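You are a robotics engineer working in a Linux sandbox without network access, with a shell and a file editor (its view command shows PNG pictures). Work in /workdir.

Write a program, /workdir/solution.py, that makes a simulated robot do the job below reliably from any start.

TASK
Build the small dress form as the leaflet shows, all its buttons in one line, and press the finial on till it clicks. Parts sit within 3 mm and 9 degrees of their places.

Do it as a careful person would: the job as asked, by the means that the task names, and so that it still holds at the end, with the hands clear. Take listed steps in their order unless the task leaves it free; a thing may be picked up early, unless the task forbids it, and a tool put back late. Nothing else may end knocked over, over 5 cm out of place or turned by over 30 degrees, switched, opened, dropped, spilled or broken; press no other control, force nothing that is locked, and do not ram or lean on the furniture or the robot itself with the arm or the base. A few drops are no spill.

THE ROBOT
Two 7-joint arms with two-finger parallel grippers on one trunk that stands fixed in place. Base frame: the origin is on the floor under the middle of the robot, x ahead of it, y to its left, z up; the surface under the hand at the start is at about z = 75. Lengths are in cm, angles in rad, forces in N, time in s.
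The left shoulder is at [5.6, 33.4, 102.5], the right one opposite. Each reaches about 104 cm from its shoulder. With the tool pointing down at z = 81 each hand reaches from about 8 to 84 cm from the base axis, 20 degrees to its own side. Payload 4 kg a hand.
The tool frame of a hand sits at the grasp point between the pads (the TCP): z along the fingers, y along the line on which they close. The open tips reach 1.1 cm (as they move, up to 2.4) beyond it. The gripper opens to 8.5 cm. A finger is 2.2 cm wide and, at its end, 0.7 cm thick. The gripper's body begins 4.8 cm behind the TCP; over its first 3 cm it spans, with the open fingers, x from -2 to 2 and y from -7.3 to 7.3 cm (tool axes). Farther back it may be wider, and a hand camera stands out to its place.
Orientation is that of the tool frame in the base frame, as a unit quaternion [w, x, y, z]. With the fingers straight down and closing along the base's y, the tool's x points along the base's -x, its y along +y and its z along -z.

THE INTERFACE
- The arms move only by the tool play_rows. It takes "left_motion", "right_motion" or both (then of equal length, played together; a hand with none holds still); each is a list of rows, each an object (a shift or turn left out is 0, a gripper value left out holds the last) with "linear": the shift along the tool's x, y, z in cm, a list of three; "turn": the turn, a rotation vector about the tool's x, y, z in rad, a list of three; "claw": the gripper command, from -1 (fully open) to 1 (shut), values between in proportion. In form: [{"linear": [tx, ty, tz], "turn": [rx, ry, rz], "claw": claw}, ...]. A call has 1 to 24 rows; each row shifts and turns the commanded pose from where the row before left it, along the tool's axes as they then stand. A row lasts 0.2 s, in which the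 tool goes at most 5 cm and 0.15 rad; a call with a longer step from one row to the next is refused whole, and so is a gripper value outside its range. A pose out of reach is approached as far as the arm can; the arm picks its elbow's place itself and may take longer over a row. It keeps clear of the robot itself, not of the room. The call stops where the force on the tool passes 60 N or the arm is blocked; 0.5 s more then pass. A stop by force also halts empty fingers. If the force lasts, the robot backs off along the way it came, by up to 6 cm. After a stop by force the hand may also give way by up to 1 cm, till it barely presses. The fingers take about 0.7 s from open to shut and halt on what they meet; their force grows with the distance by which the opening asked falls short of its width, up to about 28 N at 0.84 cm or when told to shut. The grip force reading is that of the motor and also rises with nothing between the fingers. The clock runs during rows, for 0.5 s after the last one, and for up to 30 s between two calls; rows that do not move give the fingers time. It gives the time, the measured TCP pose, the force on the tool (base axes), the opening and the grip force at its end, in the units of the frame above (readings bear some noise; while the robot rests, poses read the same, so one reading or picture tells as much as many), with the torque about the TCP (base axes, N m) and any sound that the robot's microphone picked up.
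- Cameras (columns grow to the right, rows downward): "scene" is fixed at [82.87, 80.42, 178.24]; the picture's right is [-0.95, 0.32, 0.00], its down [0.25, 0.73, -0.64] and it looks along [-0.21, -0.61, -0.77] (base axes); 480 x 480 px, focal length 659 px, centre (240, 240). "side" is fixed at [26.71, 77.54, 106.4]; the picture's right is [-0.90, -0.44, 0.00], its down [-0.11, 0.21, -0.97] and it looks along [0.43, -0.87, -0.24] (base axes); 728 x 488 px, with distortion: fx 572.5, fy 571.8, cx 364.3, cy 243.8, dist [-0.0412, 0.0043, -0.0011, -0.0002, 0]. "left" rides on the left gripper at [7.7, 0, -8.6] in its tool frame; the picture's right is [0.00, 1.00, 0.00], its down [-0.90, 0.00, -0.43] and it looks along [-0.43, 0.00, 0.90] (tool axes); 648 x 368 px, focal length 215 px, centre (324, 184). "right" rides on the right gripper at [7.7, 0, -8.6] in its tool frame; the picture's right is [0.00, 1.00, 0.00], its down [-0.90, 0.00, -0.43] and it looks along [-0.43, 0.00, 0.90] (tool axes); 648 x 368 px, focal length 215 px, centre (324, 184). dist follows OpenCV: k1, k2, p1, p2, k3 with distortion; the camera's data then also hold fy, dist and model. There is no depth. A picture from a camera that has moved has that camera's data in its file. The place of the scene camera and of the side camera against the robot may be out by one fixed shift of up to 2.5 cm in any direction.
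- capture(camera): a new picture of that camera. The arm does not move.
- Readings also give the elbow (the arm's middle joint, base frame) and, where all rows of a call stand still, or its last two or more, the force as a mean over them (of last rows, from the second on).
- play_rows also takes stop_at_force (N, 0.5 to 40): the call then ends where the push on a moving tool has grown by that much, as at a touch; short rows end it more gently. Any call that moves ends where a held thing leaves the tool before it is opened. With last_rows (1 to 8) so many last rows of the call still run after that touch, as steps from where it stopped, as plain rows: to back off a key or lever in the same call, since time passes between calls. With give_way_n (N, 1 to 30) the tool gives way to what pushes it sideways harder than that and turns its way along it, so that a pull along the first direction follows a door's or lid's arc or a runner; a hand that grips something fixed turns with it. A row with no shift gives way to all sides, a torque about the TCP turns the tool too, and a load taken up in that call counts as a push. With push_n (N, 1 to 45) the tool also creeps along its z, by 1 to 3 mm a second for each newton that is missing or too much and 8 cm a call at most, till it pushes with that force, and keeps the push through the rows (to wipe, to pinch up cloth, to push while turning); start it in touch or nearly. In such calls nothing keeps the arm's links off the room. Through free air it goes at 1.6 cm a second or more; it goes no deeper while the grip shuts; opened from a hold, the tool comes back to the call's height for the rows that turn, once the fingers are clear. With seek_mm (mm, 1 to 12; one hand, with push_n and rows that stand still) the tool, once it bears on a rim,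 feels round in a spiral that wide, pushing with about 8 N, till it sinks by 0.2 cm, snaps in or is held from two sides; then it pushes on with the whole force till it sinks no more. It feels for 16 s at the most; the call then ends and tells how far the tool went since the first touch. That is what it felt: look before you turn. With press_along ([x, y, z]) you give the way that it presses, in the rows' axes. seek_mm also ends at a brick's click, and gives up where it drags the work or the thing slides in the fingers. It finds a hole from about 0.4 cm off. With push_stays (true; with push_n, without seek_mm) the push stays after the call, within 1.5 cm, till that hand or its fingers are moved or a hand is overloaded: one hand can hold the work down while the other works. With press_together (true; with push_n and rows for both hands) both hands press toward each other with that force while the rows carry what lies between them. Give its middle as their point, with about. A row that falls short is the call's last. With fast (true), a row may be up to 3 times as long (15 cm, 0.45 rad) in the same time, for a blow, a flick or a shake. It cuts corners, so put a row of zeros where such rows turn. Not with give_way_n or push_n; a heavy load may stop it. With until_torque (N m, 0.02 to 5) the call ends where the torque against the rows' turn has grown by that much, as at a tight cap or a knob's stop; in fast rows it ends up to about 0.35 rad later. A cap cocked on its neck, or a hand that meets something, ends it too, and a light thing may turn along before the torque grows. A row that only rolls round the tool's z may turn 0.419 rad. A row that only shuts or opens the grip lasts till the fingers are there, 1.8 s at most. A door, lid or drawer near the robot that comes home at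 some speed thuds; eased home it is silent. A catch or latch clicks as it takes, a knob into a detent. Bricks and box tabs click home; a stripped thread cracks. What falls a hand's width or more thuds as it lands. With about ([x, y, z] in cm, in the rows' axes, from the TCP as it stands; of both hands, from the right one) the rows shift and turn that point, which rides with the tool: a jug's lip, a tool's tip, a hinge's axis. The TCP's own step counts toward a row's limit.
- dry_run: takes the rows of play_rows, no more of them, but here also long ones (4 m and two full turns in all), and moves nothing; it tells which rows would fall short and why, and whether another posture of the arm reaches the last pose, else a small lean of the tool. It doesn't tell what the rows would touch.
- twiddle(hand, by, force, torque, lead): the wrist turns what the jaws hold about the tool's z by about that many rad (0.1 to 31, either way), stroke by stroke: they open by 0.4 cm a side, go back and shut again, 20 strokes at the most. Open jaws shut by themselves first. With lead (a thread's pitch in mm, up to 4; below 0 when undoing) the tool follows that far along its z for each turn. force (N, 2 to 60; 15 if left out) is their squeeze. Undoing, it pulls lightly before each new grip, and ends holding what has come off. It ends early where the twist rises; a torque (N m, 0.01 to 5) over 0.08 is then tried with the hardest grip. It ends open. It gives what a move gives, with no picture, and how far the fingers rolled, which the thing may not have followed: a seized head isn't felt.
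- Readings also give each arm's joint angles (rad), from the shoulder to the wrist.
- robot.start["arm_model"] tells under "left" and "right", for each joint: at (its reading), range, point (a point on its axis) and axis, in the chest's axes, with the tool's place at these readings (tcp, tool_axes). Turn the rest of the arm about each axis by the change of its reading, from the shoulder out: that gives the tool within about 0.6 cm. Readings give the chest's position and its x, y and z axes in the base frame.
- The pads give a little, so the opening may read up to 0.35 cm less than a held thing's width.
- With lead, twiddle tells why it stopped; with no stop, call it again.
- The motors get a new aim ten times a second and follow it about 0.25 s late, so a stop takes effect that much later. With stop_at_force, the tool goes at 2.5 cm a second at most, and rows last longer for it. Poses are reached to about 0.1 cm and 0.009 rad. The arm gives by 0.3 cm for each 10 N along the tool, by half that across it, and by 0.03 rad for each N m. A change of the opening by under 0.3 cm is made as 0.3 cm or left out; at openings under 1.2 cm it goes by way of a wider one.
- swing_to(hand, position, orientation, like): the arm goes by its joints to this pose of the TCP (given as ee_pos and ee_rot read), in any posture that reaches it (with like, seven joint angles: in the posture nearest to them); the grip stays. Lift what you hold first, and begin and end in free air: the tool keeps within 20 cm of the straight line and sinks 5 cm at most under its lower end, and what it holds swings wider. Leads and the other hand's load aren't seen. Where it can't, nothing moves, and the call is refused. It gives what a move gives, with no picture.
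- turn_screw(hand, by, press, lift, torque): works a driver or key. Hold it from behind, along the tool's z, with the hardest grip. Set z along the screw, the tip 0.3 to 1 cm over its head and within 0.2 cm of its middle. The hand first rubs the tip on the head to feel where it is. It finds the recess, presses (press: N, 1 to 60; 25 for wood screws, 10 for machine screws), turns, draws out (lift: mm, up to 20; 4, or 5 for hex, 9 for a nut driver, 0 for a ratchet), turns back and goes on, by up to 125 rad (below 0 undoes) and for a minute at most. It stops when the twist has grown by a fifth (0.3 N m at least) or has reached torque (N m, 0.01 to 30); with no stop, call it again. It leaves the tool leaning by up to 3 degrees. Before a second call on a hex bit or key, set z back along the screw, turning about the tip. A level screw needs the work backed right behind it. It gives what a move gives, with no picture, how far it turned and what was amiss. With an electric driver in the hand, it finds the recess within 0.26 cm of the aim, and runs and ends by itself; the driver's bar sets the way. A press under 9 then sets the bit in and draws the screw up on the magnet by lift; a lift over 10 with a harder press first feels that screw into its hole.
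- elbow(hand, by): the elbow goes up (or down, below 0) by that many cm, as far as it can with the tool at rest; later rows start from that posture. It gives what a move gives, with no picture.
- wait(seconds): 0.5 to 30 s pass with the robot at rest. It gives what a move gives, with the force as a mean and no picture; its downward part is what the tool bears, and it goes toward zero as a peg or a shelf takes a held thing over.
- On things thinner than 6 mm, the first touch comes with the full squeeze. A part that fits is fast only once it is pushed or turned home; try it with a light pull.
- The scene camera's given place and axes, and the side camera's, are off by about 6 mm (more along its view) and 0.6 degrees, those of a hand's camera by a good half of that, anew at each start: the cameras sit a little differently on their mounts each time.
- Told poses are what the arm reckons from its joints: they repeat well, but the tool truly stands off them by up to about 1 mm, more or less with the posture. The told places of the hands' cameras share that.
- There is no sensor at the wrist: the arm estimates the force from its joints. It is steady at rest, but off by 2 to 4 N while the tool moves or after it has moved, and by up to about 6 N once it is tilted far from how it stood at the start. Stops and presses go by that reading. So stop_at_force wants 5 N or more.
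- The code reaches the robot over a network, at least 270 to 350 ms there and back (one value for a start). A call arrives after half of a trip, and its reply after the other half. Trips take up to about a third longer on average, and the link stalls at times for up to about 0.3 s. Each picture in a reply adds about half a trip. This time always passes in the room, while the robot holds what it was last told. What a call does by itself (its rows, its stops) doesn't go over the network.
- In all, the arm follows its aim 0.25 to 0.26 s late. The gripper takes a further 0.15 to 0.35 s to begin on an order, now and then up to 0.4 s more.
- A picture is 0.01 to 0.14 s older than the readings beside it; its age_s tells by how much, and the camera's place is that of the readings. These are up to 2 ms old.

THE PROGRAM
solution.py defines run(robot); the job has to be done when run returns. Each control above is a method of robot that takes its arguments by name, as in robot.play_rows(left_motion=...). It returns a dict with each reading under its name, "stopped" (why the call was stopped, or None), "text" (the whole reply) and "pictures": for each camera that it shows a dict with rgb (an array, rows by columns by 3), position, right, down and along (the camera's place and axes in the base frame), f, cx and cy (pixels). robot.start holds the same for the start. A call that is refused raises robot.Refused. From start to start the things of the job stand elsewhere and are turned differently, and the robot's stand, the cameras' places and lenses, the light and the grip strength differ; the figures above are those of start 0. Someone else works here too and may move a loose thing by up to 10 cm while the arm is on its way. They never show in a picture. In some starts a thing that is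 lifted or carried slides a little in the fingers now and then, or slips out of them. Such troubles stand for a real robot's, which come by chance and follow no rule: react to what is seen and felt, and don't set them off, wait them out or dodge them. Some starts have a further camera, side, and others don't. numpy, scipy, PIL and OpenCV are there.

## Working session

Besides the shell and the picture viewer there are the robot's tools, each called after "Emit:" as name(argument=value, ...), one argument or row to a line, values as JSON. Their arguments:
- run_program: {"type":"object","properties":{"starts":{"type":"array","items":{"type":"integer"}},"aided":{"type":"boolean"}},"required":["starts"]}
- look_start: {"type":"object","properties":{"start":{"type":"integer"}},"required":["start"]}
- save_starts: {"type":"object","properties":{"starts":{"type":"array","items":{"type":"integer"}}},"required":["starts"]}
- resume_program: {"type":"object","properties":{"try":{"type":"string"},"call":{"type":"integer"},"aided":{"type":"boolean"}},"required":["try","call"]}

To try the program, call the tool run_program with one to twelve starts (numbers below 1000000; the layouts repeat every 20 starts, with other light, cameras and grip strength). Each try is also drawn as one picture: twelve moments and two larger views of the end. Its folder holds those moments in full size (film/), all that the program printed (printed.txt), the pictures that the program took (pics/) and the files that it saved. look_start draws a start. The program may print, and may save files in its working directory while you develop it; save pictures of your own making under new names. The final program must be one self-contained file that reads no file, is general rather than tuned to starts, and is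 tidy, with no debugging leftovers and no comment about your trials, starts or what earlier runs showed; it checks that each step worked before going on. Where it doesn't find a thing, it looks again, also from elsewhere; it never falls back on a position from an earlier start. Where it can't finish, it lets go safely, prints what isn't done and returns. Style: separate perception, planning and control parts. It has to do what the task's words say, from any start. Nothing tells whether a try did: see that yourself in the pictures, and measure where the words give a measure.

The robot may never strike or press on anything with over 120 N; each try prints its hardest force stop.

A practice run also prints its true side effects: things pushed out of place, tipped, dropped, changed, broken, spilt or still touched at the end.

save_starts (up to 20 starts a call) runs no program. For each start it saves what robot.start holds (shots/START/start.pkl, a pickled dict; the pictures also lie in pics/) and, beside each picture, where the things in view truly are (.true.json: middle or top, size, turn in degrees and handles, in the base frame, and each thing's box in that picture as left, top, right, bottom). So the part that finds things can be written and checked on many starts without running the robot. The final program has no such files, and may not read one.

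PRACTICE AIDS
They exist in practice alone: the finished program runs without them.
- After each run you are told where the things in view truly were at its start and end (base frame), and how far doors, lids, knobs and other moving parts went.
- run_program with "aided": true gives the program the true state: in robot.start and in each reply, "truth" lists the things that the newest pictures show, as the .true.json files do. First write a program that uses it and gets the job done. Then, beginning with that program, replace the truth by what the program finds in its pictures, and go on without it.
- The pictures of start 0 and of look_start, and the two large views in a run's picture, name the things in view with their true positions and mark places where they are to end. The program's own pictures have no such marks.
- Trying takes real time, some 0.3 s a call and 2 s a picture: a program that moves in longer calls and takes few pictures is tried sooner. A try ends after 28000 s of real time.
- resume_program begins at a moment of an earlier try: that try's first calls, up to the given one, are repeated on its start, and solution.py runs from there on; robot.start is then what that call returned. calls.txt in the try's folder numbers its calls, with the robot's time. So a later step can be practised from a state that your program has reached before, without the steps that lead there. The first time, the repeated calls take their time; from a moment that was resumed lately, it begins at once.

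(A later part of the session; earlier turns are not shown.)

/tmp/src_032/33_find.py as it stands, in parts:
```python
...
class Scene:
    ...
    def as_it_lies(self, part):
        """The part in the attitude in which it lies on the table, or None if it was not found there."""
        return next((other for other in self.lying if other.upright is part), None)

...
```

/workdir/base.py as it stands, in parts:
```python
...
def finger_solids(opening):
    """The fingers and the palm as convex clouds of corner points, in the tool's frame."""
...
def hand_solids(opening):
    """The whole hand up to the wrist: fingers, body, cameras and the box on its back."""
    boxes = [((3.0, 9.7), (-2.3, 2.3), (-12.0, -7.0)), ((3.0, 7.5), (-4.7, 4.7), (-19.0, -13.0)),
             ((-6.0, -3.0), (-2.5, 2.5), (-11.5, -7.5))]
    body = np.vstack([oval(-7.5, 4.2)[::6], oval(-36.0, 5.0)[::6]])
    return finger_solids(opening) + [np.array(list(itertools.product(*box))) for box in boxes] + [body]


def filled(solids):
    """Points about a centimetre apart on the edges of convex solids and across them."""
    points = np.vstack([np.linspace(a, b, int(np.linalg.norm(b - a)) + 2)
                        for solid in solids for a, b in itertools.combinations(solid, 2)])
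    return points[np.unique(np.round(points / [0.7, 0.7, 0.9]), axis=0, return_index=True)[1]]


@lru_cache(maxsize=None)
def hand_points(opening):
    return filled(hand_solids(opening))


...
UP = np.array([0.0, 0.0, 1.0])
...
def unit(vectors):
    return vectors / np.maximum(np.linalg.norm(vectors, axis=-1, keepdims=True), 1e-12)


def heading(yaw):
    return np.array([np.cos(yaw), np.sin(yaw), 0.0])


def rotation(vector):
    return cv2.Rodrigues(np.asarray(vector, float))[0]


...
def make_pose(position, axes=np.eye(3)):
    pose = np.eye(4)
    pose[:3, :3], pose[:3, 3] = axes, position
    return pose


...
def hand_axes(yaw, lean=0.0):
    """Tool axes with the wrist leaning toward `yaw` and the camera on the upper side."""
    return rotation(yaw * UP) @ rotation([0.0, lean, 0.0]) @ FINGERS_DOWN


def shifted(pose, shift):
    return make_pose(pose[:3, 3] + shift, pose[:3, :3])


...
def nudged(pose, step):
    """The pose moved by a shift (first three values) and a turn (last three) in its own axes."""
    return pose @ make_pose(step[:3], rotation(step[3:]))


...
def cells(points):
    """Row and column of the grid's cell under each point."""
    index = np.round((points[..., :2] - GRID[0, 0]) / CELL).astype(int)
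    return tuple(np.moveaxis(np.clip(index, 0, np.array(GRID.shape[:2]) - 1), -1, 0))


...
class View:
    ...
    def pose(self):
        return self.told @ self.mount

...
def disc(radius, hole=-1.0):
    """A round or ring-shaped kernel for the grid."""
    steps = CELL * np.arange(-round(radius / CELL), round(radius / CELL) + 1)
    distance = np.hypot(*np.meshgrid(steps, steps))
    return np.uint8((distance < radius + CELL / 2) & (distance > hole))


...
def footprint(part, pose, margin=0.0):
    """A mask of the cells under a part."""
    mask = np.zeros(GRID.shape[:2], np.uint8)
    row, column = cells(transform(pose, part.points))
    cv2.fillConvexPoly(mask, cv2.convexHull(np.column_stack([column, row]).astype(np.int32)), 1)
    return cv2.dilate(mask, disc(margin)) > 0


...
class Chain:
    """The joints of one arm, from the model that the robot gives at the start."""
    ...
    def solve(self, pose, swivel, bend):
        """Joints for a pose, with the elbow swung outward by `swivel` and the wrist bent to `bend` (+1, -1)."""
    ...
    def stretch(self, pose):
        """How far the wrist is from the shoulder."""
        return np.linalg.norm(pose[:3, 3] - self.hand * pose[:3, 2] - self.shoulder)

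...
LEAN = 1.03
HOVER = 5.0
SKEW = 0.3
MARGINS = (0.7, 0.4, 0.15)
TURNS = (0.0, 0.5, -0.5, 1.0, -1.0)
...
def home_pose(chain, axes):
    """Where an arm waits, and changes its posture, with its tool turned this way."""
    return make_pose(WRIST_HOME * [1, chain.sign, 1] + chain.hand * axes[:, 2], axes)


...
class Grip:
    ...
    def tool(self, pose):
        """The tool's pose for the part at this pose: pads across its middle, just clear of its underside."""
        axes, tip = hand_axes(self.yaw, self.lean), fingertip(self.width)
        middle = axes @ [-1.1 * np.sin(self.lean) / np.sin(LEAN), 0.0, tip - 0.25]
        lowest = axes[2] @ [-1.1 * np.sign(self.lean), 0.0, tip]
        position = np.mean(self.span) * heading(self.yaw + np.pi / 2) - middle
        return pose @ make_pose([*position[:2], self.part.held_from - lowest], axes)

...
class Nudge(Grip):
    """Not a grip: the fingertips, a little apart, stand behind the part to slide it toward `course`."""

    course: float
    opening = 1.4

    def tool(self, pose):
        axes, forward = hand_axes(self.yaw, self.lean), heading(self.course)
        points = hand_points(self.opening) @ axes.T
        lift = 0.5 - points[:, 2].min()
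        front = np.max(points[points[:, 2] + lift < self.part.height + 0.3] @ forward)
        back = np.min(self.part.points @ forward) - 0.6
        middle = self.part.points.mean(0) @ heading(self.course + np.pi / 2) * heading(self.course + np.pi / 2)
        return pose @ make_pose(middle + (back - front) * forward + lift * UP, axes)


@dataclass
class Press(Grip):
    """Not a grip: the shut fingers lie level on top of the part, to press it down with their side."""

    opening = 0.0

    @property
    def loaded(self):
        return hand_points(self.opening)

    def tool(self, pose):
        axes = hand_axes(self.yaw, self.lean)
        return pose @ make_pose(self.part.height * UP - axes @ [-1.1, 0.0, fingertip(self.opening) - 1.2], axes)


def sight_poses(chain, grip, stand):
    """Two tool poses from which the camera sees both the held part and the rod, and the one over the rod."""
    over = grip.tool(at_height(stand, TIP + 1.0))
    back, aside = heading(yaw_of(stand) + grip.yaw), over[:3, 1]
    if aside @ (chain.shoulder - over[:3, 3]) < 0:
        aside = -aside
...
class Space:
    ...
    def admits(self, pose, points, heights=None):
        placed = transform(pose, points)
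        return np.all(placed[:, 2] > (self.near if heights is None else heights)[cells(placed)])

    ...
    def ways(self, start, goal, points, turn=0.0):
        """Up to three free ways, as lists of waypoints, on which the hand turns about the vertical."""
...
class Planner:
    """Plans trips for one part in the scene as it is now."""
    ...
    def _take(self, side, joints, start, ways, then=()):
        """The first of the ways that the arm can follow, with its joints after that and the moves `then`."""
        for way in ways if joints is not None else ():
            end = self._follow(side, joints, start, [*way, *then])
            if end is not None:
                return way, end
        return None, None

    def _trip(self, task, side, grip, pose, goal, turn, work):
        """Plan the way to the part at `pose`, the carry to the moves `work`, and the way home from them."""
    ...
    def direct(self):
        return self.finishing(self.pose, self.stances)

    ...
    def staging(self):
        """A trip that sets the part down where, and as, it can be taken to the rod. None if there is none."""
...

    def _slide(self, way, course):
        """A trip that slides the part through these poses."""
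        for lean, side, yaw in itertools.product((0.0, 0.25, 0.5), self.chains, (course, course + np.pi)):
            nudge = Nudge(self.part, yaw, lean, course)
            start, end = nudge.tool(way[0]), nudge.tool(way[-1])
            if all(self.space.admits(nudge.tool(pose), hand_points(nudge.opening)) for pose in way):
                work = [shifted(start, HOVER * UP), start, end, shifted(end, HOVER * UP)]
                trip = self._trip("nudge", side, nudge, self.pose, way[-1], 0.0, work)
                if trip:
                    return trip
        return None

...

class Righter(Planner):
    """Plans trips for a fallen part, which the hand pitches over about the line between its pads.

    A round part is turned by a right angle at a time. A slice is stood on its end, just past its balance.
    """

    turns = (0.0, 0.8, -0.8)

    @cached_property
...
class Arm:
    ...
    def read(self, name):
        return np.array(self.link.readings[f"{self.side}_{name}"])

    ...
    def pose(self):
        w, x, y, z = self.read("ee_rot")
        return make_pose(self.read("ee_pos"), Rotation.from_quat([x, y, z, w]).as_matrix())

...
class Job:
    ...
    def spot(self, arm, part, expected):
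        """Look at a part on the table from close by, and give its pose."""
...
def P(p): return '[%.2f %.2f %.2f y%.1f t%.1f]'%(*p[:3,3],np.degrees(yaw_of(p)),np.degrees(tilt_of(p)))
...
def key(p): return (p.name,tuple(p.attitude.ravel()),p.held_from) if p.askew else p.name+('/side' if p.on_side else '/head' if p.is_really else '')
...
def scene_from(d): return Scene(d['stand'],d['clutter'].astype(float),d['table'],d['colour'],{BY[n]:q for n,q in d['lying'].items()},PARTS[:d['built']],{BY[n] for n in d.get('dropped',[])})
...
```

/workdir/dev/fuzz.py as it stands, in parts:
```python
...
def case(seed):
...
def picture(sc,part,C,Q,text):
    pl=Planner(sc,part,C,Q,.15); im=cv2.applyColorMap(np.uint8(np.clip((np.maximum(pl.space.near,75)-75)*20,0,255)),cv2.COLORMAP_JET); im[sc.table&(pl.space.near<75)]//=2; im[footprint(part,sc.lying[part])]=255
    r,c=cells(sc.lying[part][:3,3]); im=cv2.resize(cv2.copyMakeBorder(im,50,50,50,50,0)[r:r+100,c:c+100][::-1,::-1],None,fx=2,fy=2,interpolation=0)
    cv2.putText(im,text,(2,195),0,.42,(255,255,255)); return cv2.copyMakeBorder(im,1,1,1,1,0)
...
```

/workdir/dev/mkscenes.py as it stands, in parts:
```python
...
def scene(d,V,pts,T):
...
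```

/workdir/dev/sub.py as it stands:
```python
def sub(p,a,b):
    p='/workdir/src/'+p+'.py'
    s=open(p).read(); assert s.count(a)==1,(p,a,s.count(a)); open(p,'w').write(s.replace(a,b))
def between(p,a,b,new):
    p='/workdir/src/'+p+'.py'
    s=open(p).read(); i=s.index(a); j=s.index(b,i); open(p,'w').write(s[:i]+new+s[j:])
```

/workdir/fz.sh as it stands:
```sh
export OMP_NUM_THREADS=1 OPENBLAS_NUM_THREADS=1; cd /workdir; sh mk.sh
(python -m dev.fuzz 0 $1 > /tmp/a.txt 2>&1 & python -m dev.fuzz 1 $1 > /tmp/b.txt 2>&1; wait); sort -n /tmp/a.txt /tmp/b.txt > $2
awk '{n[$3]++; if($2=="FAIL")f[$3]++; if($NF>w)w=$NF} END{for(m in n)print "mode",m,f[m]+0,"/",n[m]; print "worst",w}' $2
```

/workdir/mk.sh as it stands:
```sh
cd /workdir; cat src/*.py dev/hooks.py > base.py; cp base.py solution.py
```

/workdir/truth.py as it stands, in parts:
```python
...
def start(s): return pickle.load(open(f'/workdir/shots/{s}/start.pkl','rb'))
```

View /workdir/v.png

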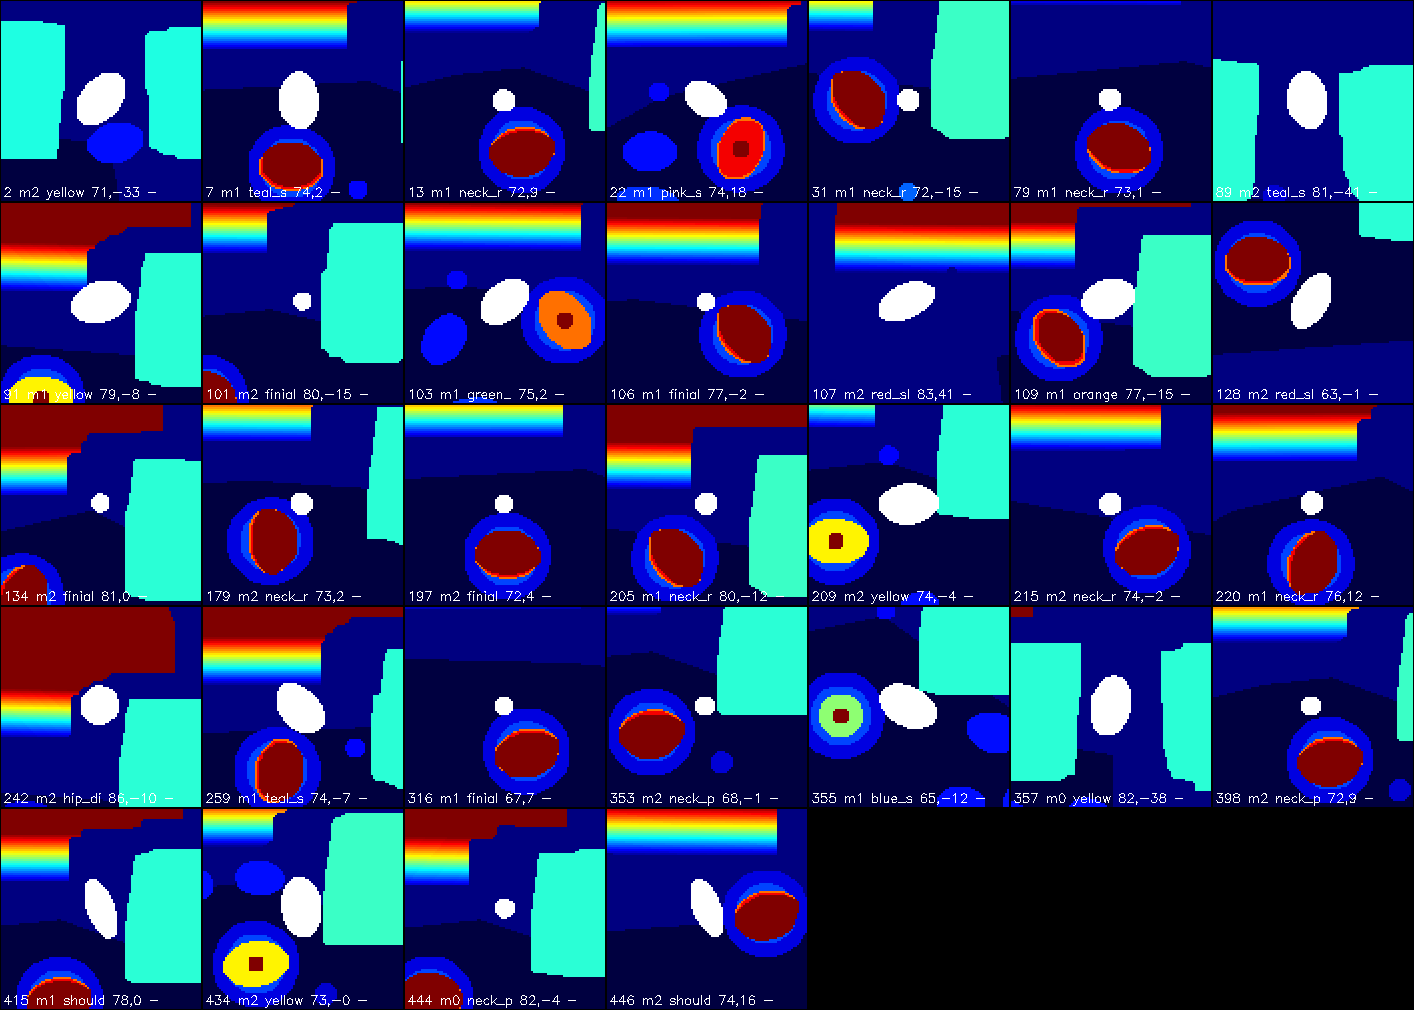

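```bash
cd /workdir && cat > dev/real.py <<'E'
"""real.py: the no-plan scenes of real runs"""
from dev.fuzz import *
def reals():
    for f in sorted(glob.glob('/workdir/runs/03[3-9]*/d*noplan.pkl')+glob.glob('/workdir/runs/0[4-9]*/d*noplan.pkl')):
        d=pickle.load(open(f,'rb')); sc=scene_from(d); st=pickle.load(open(os.path.dirname(f)+'/start.pkl','rb')); C={s:Chain(st,s) for s in('right','left')}
        part=sc.as_it_lies(sc.next_part)
        if part is not None: yield f[14:],sc,part,C,d['joints']
if __name__=='__main__':
    ims=[]
    for f,sc,part,C,Q in reals():
        ims.append(picture(sc,part,C,Q,f[4:18])); print(f,key(part) if not part.askew else 'askew',P(sc.lying[part]),P(sc.stand),*(solve(sc,part,C,Q) if sys.argv[1:] else ()),flush=True)
    ims+=[ims[0]*0]*(-len(ims)%5); cv2.imwrite('v.png',np.vstack([np.hstack(ims[i:i+5]) for i in range(0,len(ims),5)]))
E
sh mk.sh; python -m dev.real; sed -n 1,140p src/33_find.py
```

```text
034_start212/d078_noplan.pkl shoulder slice [58.75 -7.45 75.02 y-79.2 t0.0] [67.13 -7.67 99.50 y-70.7 t0.0]
034_start212/d081_noplan.pkl shoulder slice [58.78 -7.45 75.01 y-79.0 t0.0] [67.13 -7.65 99.50 y-70.7 t0.0]
034_start212/d084_noplan.pkl shoulder slice [58.77 -7.46 75.01 y-79.1 t0.0] [67.13 -7.64 99.50 y-70.7 t0.0]
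034_start212/d087_noplan.pkl shoulder slice [58.77 -7.45 75.02 y-79.1 t0.0] [67.13 -7.66 99.50 y-70.7 t0.0]
034_start212/d090_noplan.pkl shoulder slice [58.76 -7.45 75.01 y-79.2 t0.0] [67.13 -7.68 99.50 y-70.7 t0.0]
034_start212/d093_noplan.pkl shoulder slice [58.76 -7.44 75.02 y-79.2 t0.0] [67.13 -7.66 99.50 y-70.7 t0.0]
034_start221/d060_noplan.pkl teal slice [74.19 -32.22 75.01 y161.3 t0.0] [67.21 6.27 99.50 y5.5 t0.0]
034_start221/d063_noplan.pkl teal slice [74.20 -32.20 75.02 y161.2 t0.0] [67.18 6.26 99.50 y5.5 t0.0]
034_start221/d066_noplan.pkl teal slice [74.20 -32.19 75.01 y160.7 t0.0] [67.19 6.26 99.50 y5.5 t0.0]


def part_edges(part, view, pose):
    """The edges of a part that show in a view. A mirror-like wall shows none of its own."""
    segments = []
    if not part.mirror:
        outline = silhouette(view, pose, part.rings)
        on_rim = np.all(outline[:, :, 2] == part.height, axis=1) & part.rim
        segments.append(outline[~on_rim])
    if part.rim:
        segments.append(loop(part.rings[-1]))
    if part.bored:
        segments.append(loop(oblong(part.height, *SLOT) if part.keyed else oval(part.height, BORE)))
    return np.vstack(segments)


def tone(rgb):
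    """Two hues and a brightness, each in units of how much it varies with light and camera."""
    red, green, blue = np.moveaxis(np.log(np.asarray(rgb, np.float32) + 8), -1, 0)
    return np.stack([(red - green) / 0.12, (blue - green) / 0.16, (red + green + blue) / 0.9], -1)


def likeness(rgb, colour):
    return np.exp(-0.5 * np.sum((tone(rgb) - tone(colour)) ** 2, -1))


def colour_map(views, colour, level):
    """How much each cell of the grid, taken to lie at this level, looks like the colour."""
    points = np.dstack([GRID, np.broadcast_to(level, GRID.shape[:2])]).astype(np.float32)
    total, weights = np.zeros(GRID.shape[:2]), np.full(GRID.shape[:2], 1e-9)
    for view in views:
        pixels = view.project(points)
        weight = view.shows(pixels, view.fingers) / np.sum((points - view.pose[:3, 3]) ** 2, -1) ** 2
        total += weight * likeness(view.sample(view.smooth, pixels), colour)
        weights += weight
    return total / weights


def disc(radius, hole=-1.0):
    """A round or ring-shaped kernel for the grid."""
    steps = CELL * np.arange(-round(radius / CELL), round(radius / CELL) + 1)
    distance = np.hypot(*np.meshgrid(steps, steps))
    return np.uint8((distance < radius + CELL / 2) & (distance > hole))


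def blobs(part, views, allowed, count=6, ground=np.full(GRID.shape[:2], TABLE)):
    """Poses on the ground at which a patch of the part's colour and size stands out, the clearest first."""
    level = colour_map(views, part.colour, ground + part.height * (1.0 if part.rim else 0.7))
    width = np.ptp(part.rings[-1 if part.rim else 0][:, 1]) / 2
    inner, outer = disc(width - 0.15, BORE if part.bored else -1.0), disc(part.radius + 1.5, part.radius + 0.5)
    score = cv2.filter2D(level, -1, inner / inner.sum()) - 1.5 * cv2.filter2D(level, -1, outer / outer.sum())
    score = np.where(allowed, score, 0.0)
    for _ in range(count):
        peak = np.unravel_index(np.argmax(score), score.shape)
        if score[peak] < 0.03:
            return
        near = np.linalg.norm(GRID - GRID[peak], axis=2) < part.radius + 0.6
        score[near] = 0.0
        middle = np.average(GRID[near], 0, level[near] ** 2)
        spread = np.cov(GRID[near].T, aweights=level[near] ** 2)
        yield upright(*middle, ground[peak], 0.5 * np.arctan2(2 * spread[0, 1], spread[0, 0] - spread[1, 1]))


def nearest_views(views, point, count=5):
    showing = [view for view in views if view.shows(view.project(point), view.fingers)]
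    return sorted(showing, key=lambda view: np.linalg.norm(view.pose[:3, 3] - point))[:count]


def fit_lying(part, pose, views, reaches=(8, 5, 3, 2, 1.5)):
    """Fit a part that stands on the table."""
    freedom = np.array([1.0, 1.0, 0.03, 0.0, 0.0, 0.3 * part.oblong])
    return fit_outline(partial(part_edges, part), pose, views, freedom, reaches)


def resemblance(part, fit, views, mounted=False):
    """From 0 to 1: how well the outline, the colour and the hole bear out a fitted pose."""
    level = part.points[:, 2].mean() if part.askew else part.height
    face = part.rings[-1] if part.attitude is None else oval(level, 0.2)
    inner = oval(level, BORE if part.bored else 0.3)
    spots = transform(fit.pose, np.vstack([(face + inner) / 2, [0.0, 0.0, level]]))
    colour, hole = [], []
    for view in views:
        pixels = view.project(spots)
        shown = view.shows(pixels, view.fingers)
        if shown[-1] and shown.mean() > 0.5:
            samples = view.sample(view.smooth, pixels[None])[0][shown]
            colour.append(np.mean(likeness(samples[:-1], part.colour)))
            hole.append(np.clip(4 * (0.85 - samples[-1].sum() / np.median(samples[:-1].sum(1) + 1)), 0, 1))
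    if not colour:
        return 0.0
    hole_fits = 1.0 if mounted or part is FOOT or part.askew else np.mean(hole) if part.bored else 0.6 - np.mean(hole)
    return fit.match * np.mean(colour) ** 0.3 * (0.5 + 0.5 * hole_fits)


def find_near(part, expected, views):
    """The best fit of a part that should stand at about this pose, with its resemblance."""
    fits = [fit_lying(part, start, views, (12, 8, 5, 3, 2, 1.5)) for start in around(expected, 0.5)]
    return max(((resemblance(part, fit, views), fit) for fit in fits), key=itemgetter(0))


def button_votes(part, pose, views):
    """The views that show a button where this pose puts it, less those that show a bare wall there."""
    bottom, top = part.rings[:2]
    wall = (bottom + top)[[36, 34, 38]] / 2
    share = 0.75 / abs(wall[1, 0])
    wall = wall[0] + (wall - wall[0]) * [share, share ** 2, 0.0] - [0.0, 0.12, 0.0]
    normal = pose[:3, :3] @ unit(np.cross([1.0, 0.0, 0.0], top[36] - bottom[36]))
    brighter, least_facing = (-1, 0.2) if part.dark_button else (1, -0.1)
    votes = 0.0
    for view in views:
        sight = view.pose[:3, 3] - transform(pose, wall[0])
        across = np.linspace(-0.2, 0.2, 5)[:, None, None] * unit(np.cross(pose[:3, 0], sight))
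        pixels = view.project(transform(pose, wall) + across)
        in_sight = unit(sight) @ normal > least_facing and np.linalg.norm(sight) < 55
        if in_sight and view.shows(pixels, view.fingers).all():
            shade = brighter * np.log(view.sample(view.smooth, pixels).min(-1) + 30)
            votes += np.clip(np.max(shade[:, 0] - shade[:, 1:].max(1)) / 0.16 - 1, -1, 1)
    return votes


def half_turned(part, pose):
    """The pose that gives nearly the same outline with the button on the other side."""
    return nudged(pose, [0.0, 2 * part.rings[-1][:, 1].mean(), 0.0, 0.0, 0.0, np.pi])


def facing_of(part, pose, views):
    """The slice's pose with its button on the side where the views have it, and how sure that is."""
    near = nearest_views(views, pose[:3, 3])
    fits = [fit_lying(part, start, near, (3, 2, 1.5)) for start in (pose, half_turned(part, pose))]
    lopsided = abs(part.points[:, 1].mean()) > 0.01
    scores = [button_votes(part, fit.pose, views) + 15 * lopsided * resemblance(part, fit, near) for fit in fits]
    return fits[np.argmax(scores)].pose, np.ptp(scores)


def sightings(part, views, allowed):
    """Places on the table where the part may be, as (resemblance, pose)."""
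    for blob in blobs(part, views, allowed):
        near = nearest_views(views, blob[:3, 3] + UP)
        if len(near) >= (3 if part.on_side else 1):
            yaws = np.arange(12) * np.pi / 6 if part.on_side else [yaw_of(blob)]
```

```bash
cd /workdir && sed -n 140,383p src/33_find.py
```

```text
            yaws = np.arange(12) * np.pi / 6 if part.on_side else [yaw_of(blob)]
            fits = [fit_lying(part, upright(*blob[:3, 3], yaw), near) for yaw in yaws]
            if part.keyed and fits[0].match > 0.35:
                fits.append(fit_lying(part, half_turned(part, fits[0].pose), near, (3, 2, 1.5)))
            yield max(((resemblance(part, fit, near), fit.pose) for fit in fits), key=itemgetter(0))


def footprint(part, pose, margin=0.0):
    """A mask of the cells under a part."""
    mask = np.zeros(GRID.shape[:2], np.uint8)
    row, column = cells(transform(pose, part.points))
    cv2.fillConvexPoly(mask, cv2.convexHull(np.column_stack([column, row]).astype(np.int32)), 1)
    return cv2.dilate(mask, disc(margin)) > 0


def find_parts(parts, views):
    """The poses of those parts that the views show. The clearest sightings take their places first."""
    found, allowed = {}, np.ones(GRID.shape[:2], bool)

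    def wanted(part):
        return all(part.upright is not other.upright for other in found)

    for least in (0.55, 0.45, 0.35):
        options = [(score, part, pose) for part in filter(wanted, parts)
                   for score, pose in sightings(part, views, allowed)]
        for score, part, pose in sorted(options, key=itemgetter(0), reverse=True):
            if any(p.is_really is part.upright for p in parts) and score>.35 and wanted(part): note('    option', part.name, part.is_really is not None, part.on_side, round(score,2), P(pose), TR(part.name))  #DBG
            if score > least and wanted(part) and allowed[cells(pose[:3, 3])]:
                found[part] = pose
                allowed = allowed & ~footprint(part, pose, 0.6)
    return found


def askew_fits(part, blob, views):
    """Fits of a part's outline to a blob with the part free to tilt, each as (the part as it lies, its fit)."""
    middle = make_pose(-part.points.mean(0))
    edges, freedom = partial(part_edges, part.tilted(middle)), np.array([1.0, 1.0, 1.0, 0.4, 0.4, 0.3 * part.keyed])
    yaws = (0.0, np.pi) if part.keyed else np.arange(6) * np.pi / 3
    for yaw, roll in itertools.product(yaws, (0.0, 0.4, 1.0, 1.7, 2.4, 3.1)):
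        axes = rotation(yaw * UP) @ rotation([roll, 0.0, 0.0])
        start = blob @ make_pose((0.3 - np.min(transform(middle, part.points) @ axes[2])) * UP, axes)
        fit = fit_outline(edges, start, views, freedom, (10, 8, 5, 3, 2, 1.5))
        along = fit.pose[:2, 0 if part.keyed else 2]
        frame = upright(*fit.pose[:2, 3], TABLE, np.arctan2(along[1], along[0]))
        attitude = np.linalg.inv(frame) @ fit.pose @ middle
        ground, heights = blob[2, 3] - TABLE, transform(attitude, part.points)[:, 2]
        if -0.5 < heights.min() - ground < 2.5:
            held_from = max(ground + 0.45, heights.min() + 0.2, heights.mean() - 0.8 * attitude[2, 2] ** 2)
            yield part.tilted(attitude, held_from=held_from, squeeze=2.0), replace(fit, pose=frame)


def reconsider(part, found, views, scene):
    """The found parts, with this fallen one as lying askew if that explains the views clearly better."""
    others = {other: pose for other, pose in found.items() if other.upright is not part}
    match = max([0.5] + [fit_lying(way, pose, nearest_views(views, pose[:3, 3]), (1.5,)).match
                         for way, pose in found.items() if way not in others])
    allowed = cv2.dilate(np.uint8(scene.table), disc(12.0)) > 0
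    for other, pose in others.items():
        allowed &= ~footprint(BARE_ROD if other is FOOT else other, pose)
    ground = np.where(ndimage.morphological_gradient(scene.clutter, 3) == 0, scene.clutter, TABLE)
    options = []
    for blob in blobs(replace(part, rim=False, bored=False), views, allowed, 4, ground) if match < 0.7 else ():
        near = nearest_views(views, blob[:3, 3] + UP, 7)
        options += [(resemblance(way, fit, near), way, fit) for way, fit in askew_fits(part, blob, near)
                    if len(near) > 2 and fit.match > match + 0.15]
    score, way, fit = max(options, key=itemgetter(0), default=(0.0, None, None))
    note('    askew?', part.name, round(match,2), round(score,2), fit and (round(fit.match,2), P(fit.pose @ way.attitude)), TR(part.name))  #DBG
    return {**others, way: fit.pose} if score > 0.45 else found


def stand_edges(built, view, pose):
    """The edges of the foot, of the bare length of the rod and of the uppermost part on it."""
    stack = (seat_of(built[-1]) + built[-1].height if built else seat_of(PARTS[0])) - TIP
    base = np.array([0.0, 0.0, TABLE - TIP])
    segments = [silhouette(view, pose, [ring + base for ring in FOOT.rings]),
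                silhouette(view, pose, [oval(-1.15, PIN), oval(-0.15, PIN)])]
    if stack < -2.0:
        shoulder = oblong(-1.65, *ROD)
        rod = silhouette(view, pose, [oblong(stack, *ROD), shoulder, oblong(-1.15, 0.25, 0.25)])
        segments.append(rod[(rod[:, 0, 2] != rod[:, 1, 2]) | (rod[:, 0, 2] == shoulder[0, 2])])
        eye = (view.pose[:3, 3] - pose[:3, 3]) @ pose[:3, :3]
        segments.append(loop(shoulder)[unit(loop(shoulder).mean(1) * [1, 1, 0]) @ unit(eye) > 0.15])
        if np.abs(unit(eye[:2])).min() > 0.3:
            segments.append([[[*np.sign(eye[:2]) * ROD, z] for z in (stack, -1.65)]])
    return np.vstack(segments)


def fit_stand(built, pose, views, reaches, turn=0.1, hidden=None):
    freedom = np.array([0.5, 0.5, 0.03, 0.002, 0.002, turn])
    return fit_outline(partial(stand_edges, built), pose, views, freedom, reaches, hidden)


def refit_rod(built, expected, views, part, held):
    """The stand's place, which is nearly known, from views in which a held part hides some of it."""
    hidden = [view.fingers | view.cover([transform(view.tool @ held, part.points)], 3) for view in views]
    fits = [fit_stand(built, start, views, (6, 4, 2.5, 1.5, 1.5), 0.0, hidden) for start in around(expected, 0.3)]
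    return max(fits, key=lambda fit: fit.match - 0.2 * gap_between(fit.pose, expected)[0])


def fit_rod(built, position, views):
    """The stand's pose from close views of its tip. The rod's wide side is known up to half a turn."""
    fits = [fit_stand(built, upright(*position[:2], TIP, yaw), views, (5, 3, 2, 1.5, 1.5))
            for yaw in np.linspace(0, np.pi, 12, endpoint=False)]
    note('rod fits', sorted([(round(float(f.match),2),round(np.degrees(yaw_of(f.pose))%180)) for f in fits])[::-1][:6])  #DBG
    return fit_stand(built, max(fits, key=lambda fit: fit.match).pose, views, (3,) * 10)


def fit_held(part, expected, yaw, views):
    """Fit a part, in the tool's frame, that is gripped at this yaw. It counts as shifted only on clear evidence."""
    twist = upright(0.0, 0.0, 0.0, 0.0 if part.keyed else yaw)
    start = expected @ twist

    def fit(step, freedom):
        return fit_outline(partial(part_edges, part), nudged(start, step), views, np.array(freedom),
                           (8, 5, 3, 2, 1.5, 1.5), carried=[view.tool for view in views])

    def merit(fit):
        return fit.match - 0.3 * gap_between(fit.pose, start)[1]

    firm = fit(np.zeros(6), [0.15, 0.08, 0.05, 0.01, 0.015, 0.02 * part.keyed])
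    guesses = np.diag([0.7, 0.0, 0.0, 0.13, 0.3, 0.0])[[0, 3, 4]]
    loose = max((fit(step, [0.4, 0.2, 0.25, 0.08, 0.1, 0.05 * part.keyed])
                 for step in (np.zeros(6), *guesses, *-guesses)), key=merit)
    DEBUG['held']=(round(float(firm.match),2),round(float(loose.match),2))  #DBG
    best = loose if merit(loose) > merit(firm) + 1.2 / np.sqrt(firm.count + 1) else firm
    return replace(best, pose=best.pose @ twist.T)


def is_mounted(part, place, views):
    """Whether the views show the part at its place on the rod."""
    freedom = np.array([0.2, 0.2, 0.1, 0.01, 0.01, 0.1 * part.keyed])
    fit = fit_outline(partial(part_edges, part), place, views, freedom, (5, 3, 2, 1.5))
    note('  mounted', D(np.linalg.inv(place) @ fit.pose), round(fit.match,2), round(resemblance(part, fit, views, True),2), TR(part.name), TR('foot'))  #DBG
    score = fit.match * resemblance(part, fit, views, mounted=True)
    seen = score > (0.1 if part is FINIAL else 0.23) or (part.mirror and fit.match > 0.7)
    return seen and gap_between(fit.pose, place)[0] < 0.5


def table_colour(views, places):
    """The table's colour among the places where the parts lie."""
    points = np.array([(a + b) / 2 for a, b in itertools.combinations(places, 2)])
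    samples = []
    for view in views:
        pixels = view.project(points)
        samples.append(view.sample(view.smooth, pixels[None])[0][view.shows(pixels, view.fingers)])
    return np.median(np.vstack(samples), axis=0)


def table_top(places):
    """A mask of the cells that are surely on the table: those well inside the ring of its things."""
    row, column = cells(np.array(places))
    mask = np.zeros(GRID.shape[:2], np.uint8)
    cv2.fillConvexPoly(mask, cv2.convexHull(np.column_stack([column, row]).astype(np.int32)), 1)
    return cv2.erode(mask, disc(1.0)) > 0


def flat_surfaces(points):
    """The level or steep planes, as (slope along x, slope along y, height), that many points lie on."""
    chance = np.random.default_rng(0)
    while len(points) >= 25:
        terms = np.column_stack([points[:, :2], np.ones(len(points))])
        trials = [np.linalg.lstsq(terms[three], points[three, 2], rcond=None)[0]
                  for three in chance.integers(len(points), size=(500, 3))]
        trials = [plane for plane in trials if 0.8 < np.hypot(*plane[:2]) < 4]
        trials += [np.array([0.0, 0.0, z]) for z in np.arange(TABLE, TABLE + 30, 0.2)]
        plane = max(trials, key=lambda plane: np.sum(np.abs(terms @ plane - points[:, 2]) < 0.4))
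        off = np.abs(terms @ plane - points[:, 2])
        if np.sum(off < 0.5) < 25:
            return
        yield plane, points[off < 0.5]
        points = points[off > 1.5 + np.hypot(*plane[:2])]


def find_clutter(views, points, table_colour):
    """A height map of the other things on the table: the leaning leaflet and the flat books."""
    heights = np.full(GRID.shape[:2], TABLE)
    covered = cv2.dilate(np.uint8(colour_map(views, table_colour, TABLE) < 0.15), disc(0.9)) > 0
    surfaces = flat_surfaces(points[(points[:, 2] > TABLE + 3.5) & (points[:, 2] < TABLE + 30)])
    for plane, features in sorted(surfaces, key=lambda surface: -np.hypot(*surface[0][:2])):
        level = np.clip(GRID @ plane[:2] + plane[2], TABLE, TABLE + 30)
        seeds = np.zeros(GRID.shape[:2], np.uint8)
        seeds[cells(features)] = 1
        solid = ((colour_map(views, table_colour, level) < 0.15) & (level > TABLE) & (covered | plane[:2].any())
                 & (ndimage.distance_transform_edt(1 - seeds) * CELL < 20)
                 & (cv2.dilate(np.uint8(heights > TABLE), disc(4)) == 0))
        solid = cv2.morphologyEx(np.uint8(solid), cv2.MORPH_CLOSE, disc(0.6))
        solid = cv2.morphologyEx(solid, cv2.MORPH_OPEN, np.ones((25, 25)))
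        labels, count = ndimage.label(ndimage.binary_fill_holes(solid))
        seeded = np.bincount(labels[cells(features)], minlength=count + 1) >= 4
        heights = np.where(seeded[labels] & (labels > 0), level, heights)
    return heights


@dataclass
class Scene:
    """All that is known of the table."""

    stand: np.ndarray = None
    clutter: np.ndarray = None
    table: np.ndarray = None
    colour: np.ndarray = None
    lying: dict = field(default_factory=dict)
    built: list = field(default_factory=list)
    dropped: set = field(default_factory=set)

    @property
    def next_part(self):
        """The part to work on: the lowest one that is not on the rod, or else the finial."""
        return PARTS[min(len(self.built), len(PARTS) - 1)]

    def as_it_lies(self, part):
        """The part in the attitude in which it lies on the table, or None if it was not found there."""
        return next((other for other in self.lying if other.upright is part), None)

    def place_of(self, part):
        """Where the part belongs on the rod."""
        return at_height(self.stand, seat_of(part))


def read_table(scene, views, points):
    """Enter what the views show into the scene. True if nothing is missing or in doubt."""
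    loose = [part for part in PARTS if part not in scene.built]
    dropped = [part for part in loose if part in scene.dropped]
    found = find_parts(loose + [way for part in dropped for way in part.fallen] + [FOOT], views)
    sure = FOOT in found
    for part in [part for part in found if part.keyed and not part.is_really]:
        found[part], sureness = facing_of(part, found[part], views)
        sure = sure and sureness > 2.5
        if sureness < 3: note('  sureness', part.name, round(sureness,1))  #DBG
    if scene.table is None and len(found) > 5:
        places = [pose[:3, 3] for pose in found.values()]
        scene.table, scene.colour = table_top(places), table_colour(views, places)
    if scene.table is not None:
        scene.clutter = find_clutter(views, points, scene.colour)
        found = {part: pose for part, pose in found.items()
                 if not (part.on_side and scene.clutter[cells(pose[:3, 3])] > TABLE)}
        for part in dropped:
            found = reconsider(part, found, views, scene)
    if FOOT in found:
        scene.stand = upright(*found.pop(FOOT)[:2, 3], TIP, 0.0 if scene.stand is None else yaw_of(scene.stand))
    scene.lying = found
    missing = [part for part in loose if not scene.as_it_lies(part)]
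    scene.dropped.update(missing)
    return sure and not missing
```

```bash
cd /workdir && cp -r src /tmp/src_034 && cat > dev/why.py <<'E'
from dev.fuzz import *
for seed in map(int,open('/tmp/hard.txt').read().split()):
    run,mode,sc,part,C,Q=case(seed); o=[]
    for m in (0.4,0.15):
        pl=Planner(sc,part,C,Q,m); g=pl.upright_grips; why=[]
        for side,grip in g:
            ch=C[side]; tool=grip.tool(pl.pose); hover=shifted(tool,HOVER*UP)
            ps=[pl._take(side,ch.solve(tool,s,1),tool,[[hover]])[1] for s in(.7,.35,1.,1.3)]
            ent=pl.space.ways(hover,home_pose(ch,hover[:3,:3]),hand_points(grip.opening))
            why.append('P' if all(p is None for p in ps) else 'E' if not ent else 'F' if not any(pl._take(side,p,hover,ent)[0] for p in ps) else '.')
        o.append('%d st%d %s'%(len(g),len(pl.stances),''.join(why)))
    print(seed,part.name,np.round(pl.pose[:2,3]),np.round(sc.stand[:2,3]),o,flush=True)
print(C['left'].low,C['left'].high,C['left'].upper,C['left'].fore,C['left'].hand)
E
python -m dev.why
```

```text
2 yellow slice [ 71. -33.] [68. 10.] ['0 st2 ', '0 st2 ']
7 teal slice [74.  2.] [64.  4.] ['0 st2 ', '0 st2 ']
13 neck ring [72.  9.] [64.  7.] ['0 st4 ', '0 st4 ']
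22 pink slice [74. 18.] [67. 12.] ['0 st2 ', '0 st2 ']
31 neck ring [ 72. -15.] [72. -7.] ['0 st4 ', '0 st4 ']
79 neck ring [73.  1.] [65. -0.] ['0 st4 ', '0 st4 ']
89 teal slice [ 81. -41.] [67. -8.] ['0 st1 ', '0 st1 ']
91 yellow slice [79. -8.] [65.  1.] ['0 st2 ', '0 st2 ']
101 finial [ 80. -15.] [65. -0.] ['0 st4 ', '0 st4 ']
103 green slice [75.  2.] [72. -7.] ['0 st1 ', '0 st1 ']
106 finial [77. -2.] [72. -7.] ['0 st4 ', '0 st4 ']
107 red slice [83. 41.] [65. -0.] ['0 st1 ', '0 st1 ']
109 orange slice [ 77. -15.] [72. -7.] ['0 st1 ', '0 st1 ']
128 red slice [63. -1.] [69.  7.] ['0 st2 ', '0 st2 ']
134 finial [81.  0.] [67. 12.] ['0 st4 ', '0 st4 ']
179 neck ring [73.  2.] [67.  6.] ['0 st4 ', '0 st4 ']
197 finial [72.  4.] [64.  4.] ['0 st4 ', '0 st4 ']
205 neck ring [ 80. -12.] [72. -7.] ['0 st4 ', '0 st4 ']
209 yellow slice [74. -4.] [69.  7.] ['0 st2 ', '0 st2 ']
215 neck ring [74. -2.] [67. -8.] ['0 st4 ', '0 st4 ']
220 neck ring [76. 12.] [67. 12.] ['0 st4 ', '0 st4 ']
242 hip disc [ 86. -10.] [65.  1.] ['0 st4 ', '0 st4 ']
259 teal slice [74. -7.] [64. -3.] ['0 st2 ', '0 st2 ']
316 finial [67.  7.] [60.  4.] ['0 st4 ', '0 st4 ']
353 neck piece [68. -1.] [64.  7.] ['0 st4 ', '0 st4 ']
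355 blue slice [ 65. -12.] [64. -2.] ['0 st2 ', '0 st2 ']
357 yellow slice [ 82. -38.] [ 72. -10.] ['0 st2 ', '0 st2 ']
398 neck piece [72.  9.] [64.  7.] ['0 st4 ', '0 st4 ']
415 shoulder slice [78.  0.] [64.  7.] ['0 st2 ', '0 st2 ']
434 yellow slice [73. -0.] [64.  7.] ['0 st2 ', '0 st2 ']
444 neck piece [82. -4.] [69.  7.] ['0 st4 ', '0 st4 ']
446 shoulder slice [74. 16.] [73.  7.] ['0 st1 ', '0 st1 ']
[-2.9  -2.05 -2.9   0.13 -2.9  -1.94 -2.93] [2.9  2.05 2.9  2.43 2.9  1.94 2.93] 42.075450726813344 31.432511530093393 30.95016518333611
```

```bash
cd /workdir && cat > /tmp/e.py <<'E'
from dev.sub import *
f='src/42_plan.py'
between(f,'''    """Not a grip: the fingertips, a little apart, stand behind''','''@dataclass
class Press''','''    """Not a grip: the fingertips, a little apart, stand behind the part to slide it toward `course`."""

    roll: float
    course: float
    opening = 1.4

    @cached_property
    def axes(self):
        return hand_axes(self.yaw, self.lean) @ rotation(self.roll * UP)

    def _front(self, height):
        """The fingers' foremost points up to this height, as (ahead, to the left, over the tool's point)."""
        points = pad_edges(self.opening) @ self.axes.T @ rotation(self.course * UP)
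        low = points[points[:, 2] - points[:, 2].min() + SKIM < height]
        return low[low[:, 0] > low[:, 0].max() - 0.2], points[:, 2].min()

    @property
    def overhangs(self):
        """Whether the fingers would bear down on the part's edge rather than push it."""
        above, below = (self._front(self.part.height + step)[0][:, 0].max() for step in (0.3, -0.2))
        return above - below > 0.32

    @cached_property
    def held(self):
        frame = rotation(self.course * UP)
        (front, lowest), outline = self._front(self.part.height + 0.3), self.part.points @ frame
        behind = outline[:, 0].min() - 0.6 - front[:, 0].max()
        aside = outline[:, 1].mean() - (front[:, 1].min() + front[:, 1].max()) / 2
        return np.linalg.inv(make_pose(frame @ [behind, aside, SKIM - lowest], self.axes))

    def tool(self, pose):
        return pose @ np.linalg.inv(self.held)


''')
sub(f,'HOVER = 5.0\n','HOVER = 5.0\nSKIM = 0.35\n')
between(f,'    def _slide(self, way, course):','class Righter','''    def _nudges(self, course):
        """Ways for a hand to get behind the part, as (side, nudge), those that push with both fingers first."""
        options = []
        for lean, step, roll in itertools.product((0.0, 0.25, 0.5, 0.75, LEAN), range(8), np.arange(-1, 3) * np.pi / 2):
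            nudge = Nudge(self.part, course + step * np.pi / 4, lean, roll, course)
            if (lean or not roll) and self.space.admits(nudge.tool(self.pose), hand_points(nudge.opening)):
                awry = abs(nudge.axes[:, 1] @ heading(course)) + 2 * abs(nudge.axes[2, 1]) + 0.3 * (step % 2) + lean
                options += [(awry, side, nudge) for side in self.chains if not nudge.overhangs]
        return [option[1:] for option in sorted(options, key=itemgetter(0))]

    def _slide(self, way, nudges):
        """A trip that slides the part through these poses with one of the nudges."""
        fitting = ((side, nudge) for side, nudge in nudges
                   if all(self.chains[side].stretch(nudge.tool(pose)) < 72
                          and self.space.admits(nudge.tool(pose), hand_points(nudge.opening)) for pose in way))
        for side, nudge in itertools.islice(fitting, 6):
            start, end = nudge.tool(way[0]), nudge.tool(way[-1])
            work = [shifted(start, HOVER * UP), start, end, shifted(end, HOVER * UP)]
            trip = self._trip("nudge", side, nudge, self.pose, way[-1], 0.0, work)
            if trip:
                return trip
        return None

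    def _slides(self, lengths, useful):
        """Trips that slide the part to a `useful` spot, each with a planner for going on from there."""
        on_table = cv2.dilate(np.uint8(self.scene.table), disc(4.0))
        on_table[footprint(self.part, self.pose, 9.0)] = 1
        core = self.part.points - 0.9 * unit((self.part.points - self.part.points.mean(0)) * [1, 1, 0])
        courses = sorted(np.arange(24) * np.pi / 12, key=lambda course: abs(np.sin(2 * course)))
        nudges = lru_cache(self._nudges)
        for length, course in itertools.product(lengths, courses):
            way = [nudged(self.pose, [*step * heading(course), 0, 0, 0]) for step in np.arange(0.0, length + 0.1)]
            if on_table[cells(way[-1][:3, 3])] and all(self.space.admits(pose, core) for pose in way[1:]):
                there = replace(self.scene, lying={**self.scene.lying, self.part: way[-1]})
                onward = type(self)(there, self.part, self.chains, self.postures, MARGINS[0])
                trip = nudges(course) and useful(onward) and self._slide(way, nudges(course))
                if trip:
                    yield trip, onward

    def nudging(self):
        """A trip that slides the part out of a tight spot. None if there is none."""
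        slides = itertools.islice(self._slides((3.0, 5.0, 8.0, 11.0, 15.0), lambda onward: onward.upright_grips), 6)
        return next((trip for trip, onward in slides if onward.direct() or onward.staging()), None)


''')
sub('src/10_shapes.py','''def filled(solids):
    """Points about a centimetre apart on the edges of convex solids and across them."""
    points = np.vstack([np.linspace(a, b, int(np.linalg.norm(b - a)) + 2)
                        for solid in solids for a, b in itertools.combinations(solid, 2)])
    return points[np.unique(np.round(points / [0.7, 0.7, 0.9]), axis=0, return_index=True)[1]]


@lru_cache(maxsize=None)
def hand_points(opening):
    return filled(hand_solids(opening))
''','''def filled(solids, spacing):
    """Points about this far apart on the edges of convex solids and across them."""
    points = np.vstack([np.linspace(a, b, int(np.linalg.norm(b - a) / spacing) + 2)
                        for solid in solids for a, b in itertools.combinations(solid, 2)])
    return points[np.unique(np.round(points / spacing / [0.7, 0.7, 0.9]), axis=0, return_index=True)[1]]


@lru_cache(maxsize=None)
def hand_points(opening):
    return filled(hand_solids(opening), 1.0)


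@lru_cache(maxsize=None)
def pad_edges(opening):
    return filled(finger_solids(opening)[:2], 0.1)
''')
E
cat dev/sub.py; grep -n "filled(" src/*.py; PYTHONPATH=. python /tmp/e.py && sh mk.sh && python -c "
from base import *
print(len(hand_points(1.4)),len(pad_edges(1.4)))" && python -m dev.real 1 | cut -c1-40,100-
```

```text
def sub(p,a,b):
    p='/workdir/src/'+p+'.py'
    s=open(p).read(); assert s.count(a)==1,(p,a,s.count(a)); open(p,'w').write(s.replace(a,b))
def between(p,a,b,new):
    p='/workdir/src/'+p+'.py'
    s=open(p).read(); i=s.index(a); j=s.index(b,i); open(p,'w').write(s[:i]+new+s[j:])
src/10_shapes.py:153:def filled(solids):
src/10_shapes.py:162:    return filled(hand_solids(opening))Traceback (most recent call last):
  File "/tmp/e.py", line 3, in <module>
    between(f,'''    """Not a grip: the fingertips, a little apart, stand behind''','''@dataclass
    ~~~~~~~^^^^^^^^^^^^^^^^^^^^^^^^^^^^^^^^^^^^^^^^^^^^^^^^^^^^^^^^^^^^^^^^^^^^^^^^^^^^^^^^^^^^^^
    class Press''','''    """Not a grip: the fingertips, a little apart, stand behind the part to slide it toward `course`."""
    ^^^^^^^^^^^^^^^^^^^^^^^^^^^^^^^^^^^^^^^^^^^^^^^^^^^^^^^^^^^^^^^^^^^^^^^^^^^^^^^^^^^^^^^^^^^^^^^^^^^^^^^^^^^^^^^^^^^^^^^^^^
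    ...<32 lines>...
    
    
    ''')
    ^^^^
  File "/workdir/dev/sub.py", line 6, in between
    s=open(p).read(); i=s.index(a); j=s.index(b,i); open(p,'w').write(s[:i]+new+s[j:])
      ~~~~^^^
FileNotFoundError: [Errno 2] No such file or directory: '/workdir/src/src/42_plan.py.py'
```

```bash
cd /workdir && diff -rq src /tmp/src_034; sed -i "s#f='src/42_plan.py'#f='42_plan'#; s#sub('src/10_shapes.py'#sub('10_shapes'#" /tmp/e.py && PYTHONPATH=. python /tmp/e.py && sh mk.sh && python -c "
from base import *
print(len(hand_points(1.4)),len(pad_edges(1.4)))" && python -m dev.real 1 | cut -c1-40,100-
```

```text
2830 1716
034_start212/d078_noplan.pkl shoulder sl.7 t0.0] True nm 0.9583935737609863
034_start212/d081_noplan.pkl shoulder sl.7 t0.0] True nm 0.8419954776763916
034_start212/d084_noplan.pkl shoulder sl.7 t0.0] True nm 0.8461043834686279
034_start212/d087_noplan.pkl shoulder sl.7 t0.0] True nm 0.8395028114318848
034_start212/d090_noplan.pkl shoulder sl.7 t0.0] True nm 0.8668811321258545
034_start212/d093_noplan.pkl shoulder sl.7 t0.0] True nm 0.8356888294219971
034_start221/d060_noplan.pkl teal slice 0] True nsm 1.636096715927124
034_start221/d063_noplan.pkl teal slice 0] True nsm 1.8652961254119873
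034_start221/d066_noplan.pkl teal slice 0] True nsm 1.7677931785583496
```

```bash
cd /workdir && time sh fz.sh /tmp/hard.txt /tmp/f1.txt; cat /tmp/f1.txt
```

```text
Still running in the background as job /tmp/bash_jobs.1000/07afb6d0e7f0 (pid 10730).
```

```bash
cd /workdir; cat /tmp/bash_jobs.1000/07afb6d0e7f0/rc 2>/dev/null; sort -n /tmp/a.txt /tmp/b.txt; ps aux | grep dev.fuzz | head -3
```

```text
0
2 FAIL 2 028_start111 yellow_slice 71,-33 r44 - 39.7
7 FAIL 1 034_start220 teal_slice 74,2 r10 - 99.3
13 FAIL 1 034_start219 neck_ring 72,9 r8 - 48.9
22 FAIL 1 028_start110 pink_slice 74,18 r9 - 66.9
31 FAIL 1 028_start104 neck_ring 72,-15 r8 - 23.5
79 FAIL 1 025_start18 neck_ring 73,1 r8 - 51.3
89 ok 2 034_start212 teal_slice 81,-41 r36 nsm 2.2
91 FAIL 1 028_start109 yellow_slice 79,-8 r17 - 41.1
101 ok 2 027_start18 finial 80,-15 r21 nsm 2.6
103 ok 1 028_start104 green_slice 75,2 r9 nsm 3.1
106 FAIL 1 028_start104 finial 77,-2 r7 - 3.9
107 ok 2 025_start18 red_slice 83,41 r45 nsm 1.2
109 FAIL 1 028_start104 orange_slice 77,-15 r9 - 23.2
128 ok 2 028_start108 red_slice 63,-1 r10 <shou>snsm 1.4
134 ok 2 028_start110 finial 81,0 r18 nm 3.1
179 FAIL 2 034_start221 neck_ring 73,2 r7 - 31.1
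197 FAIL 2 034_start220 finial 72,4 r8 - 5.9
205 FAIL 1 028_start104 neck_ring 80,-12 r10 - 33.1
209 FAIL 2 028_start108 yellow_slice 74,-4 r12 - 84.7
215 ok 2 034_start212 neck_ring 74,-2 r9 nm 5.0
220 FAIL 1 028_start110 neck_ring 76,12 r9 - 56.0
242 FAIL 2 028_start109 hip_disc 86,-10 r24 - 29.1
259 FAIL 1 027_start13 teal_slice 74,-7 r10 - 20.5
316 ok 1 025_start16 finial 67,7 r8 nm 2.7
353 FAIL 2 025_start19 neck_piece 68,-1 r9 - 63.5
355 ok 1 028_start103 blue_slice 65,-12 r10 nsm 1.0
357 ok 0 028_start106 yellow_slice 82,-38 r30 <purp>snsm 11.1
398 ok 2 034_start219 neck_piece 72,9 r9 nm 5.0
415 FAIL 1 027_start19 shoulder_slice 78,0 r15 - 89.2
434 FAIL 2 034_start219 yellow_slice 73,-0 r11 - 26.0
444 FAIL 0 028_start108 neck_piece 82,-4 r18 - 113.3
446 ok 2 025_start17 shoulder_slice 74,16 r9 nsm 3.5
agent    10874  0.0  0.0   4324  2684 ?        S    04:17   0:00 grep dev.fuzz
```

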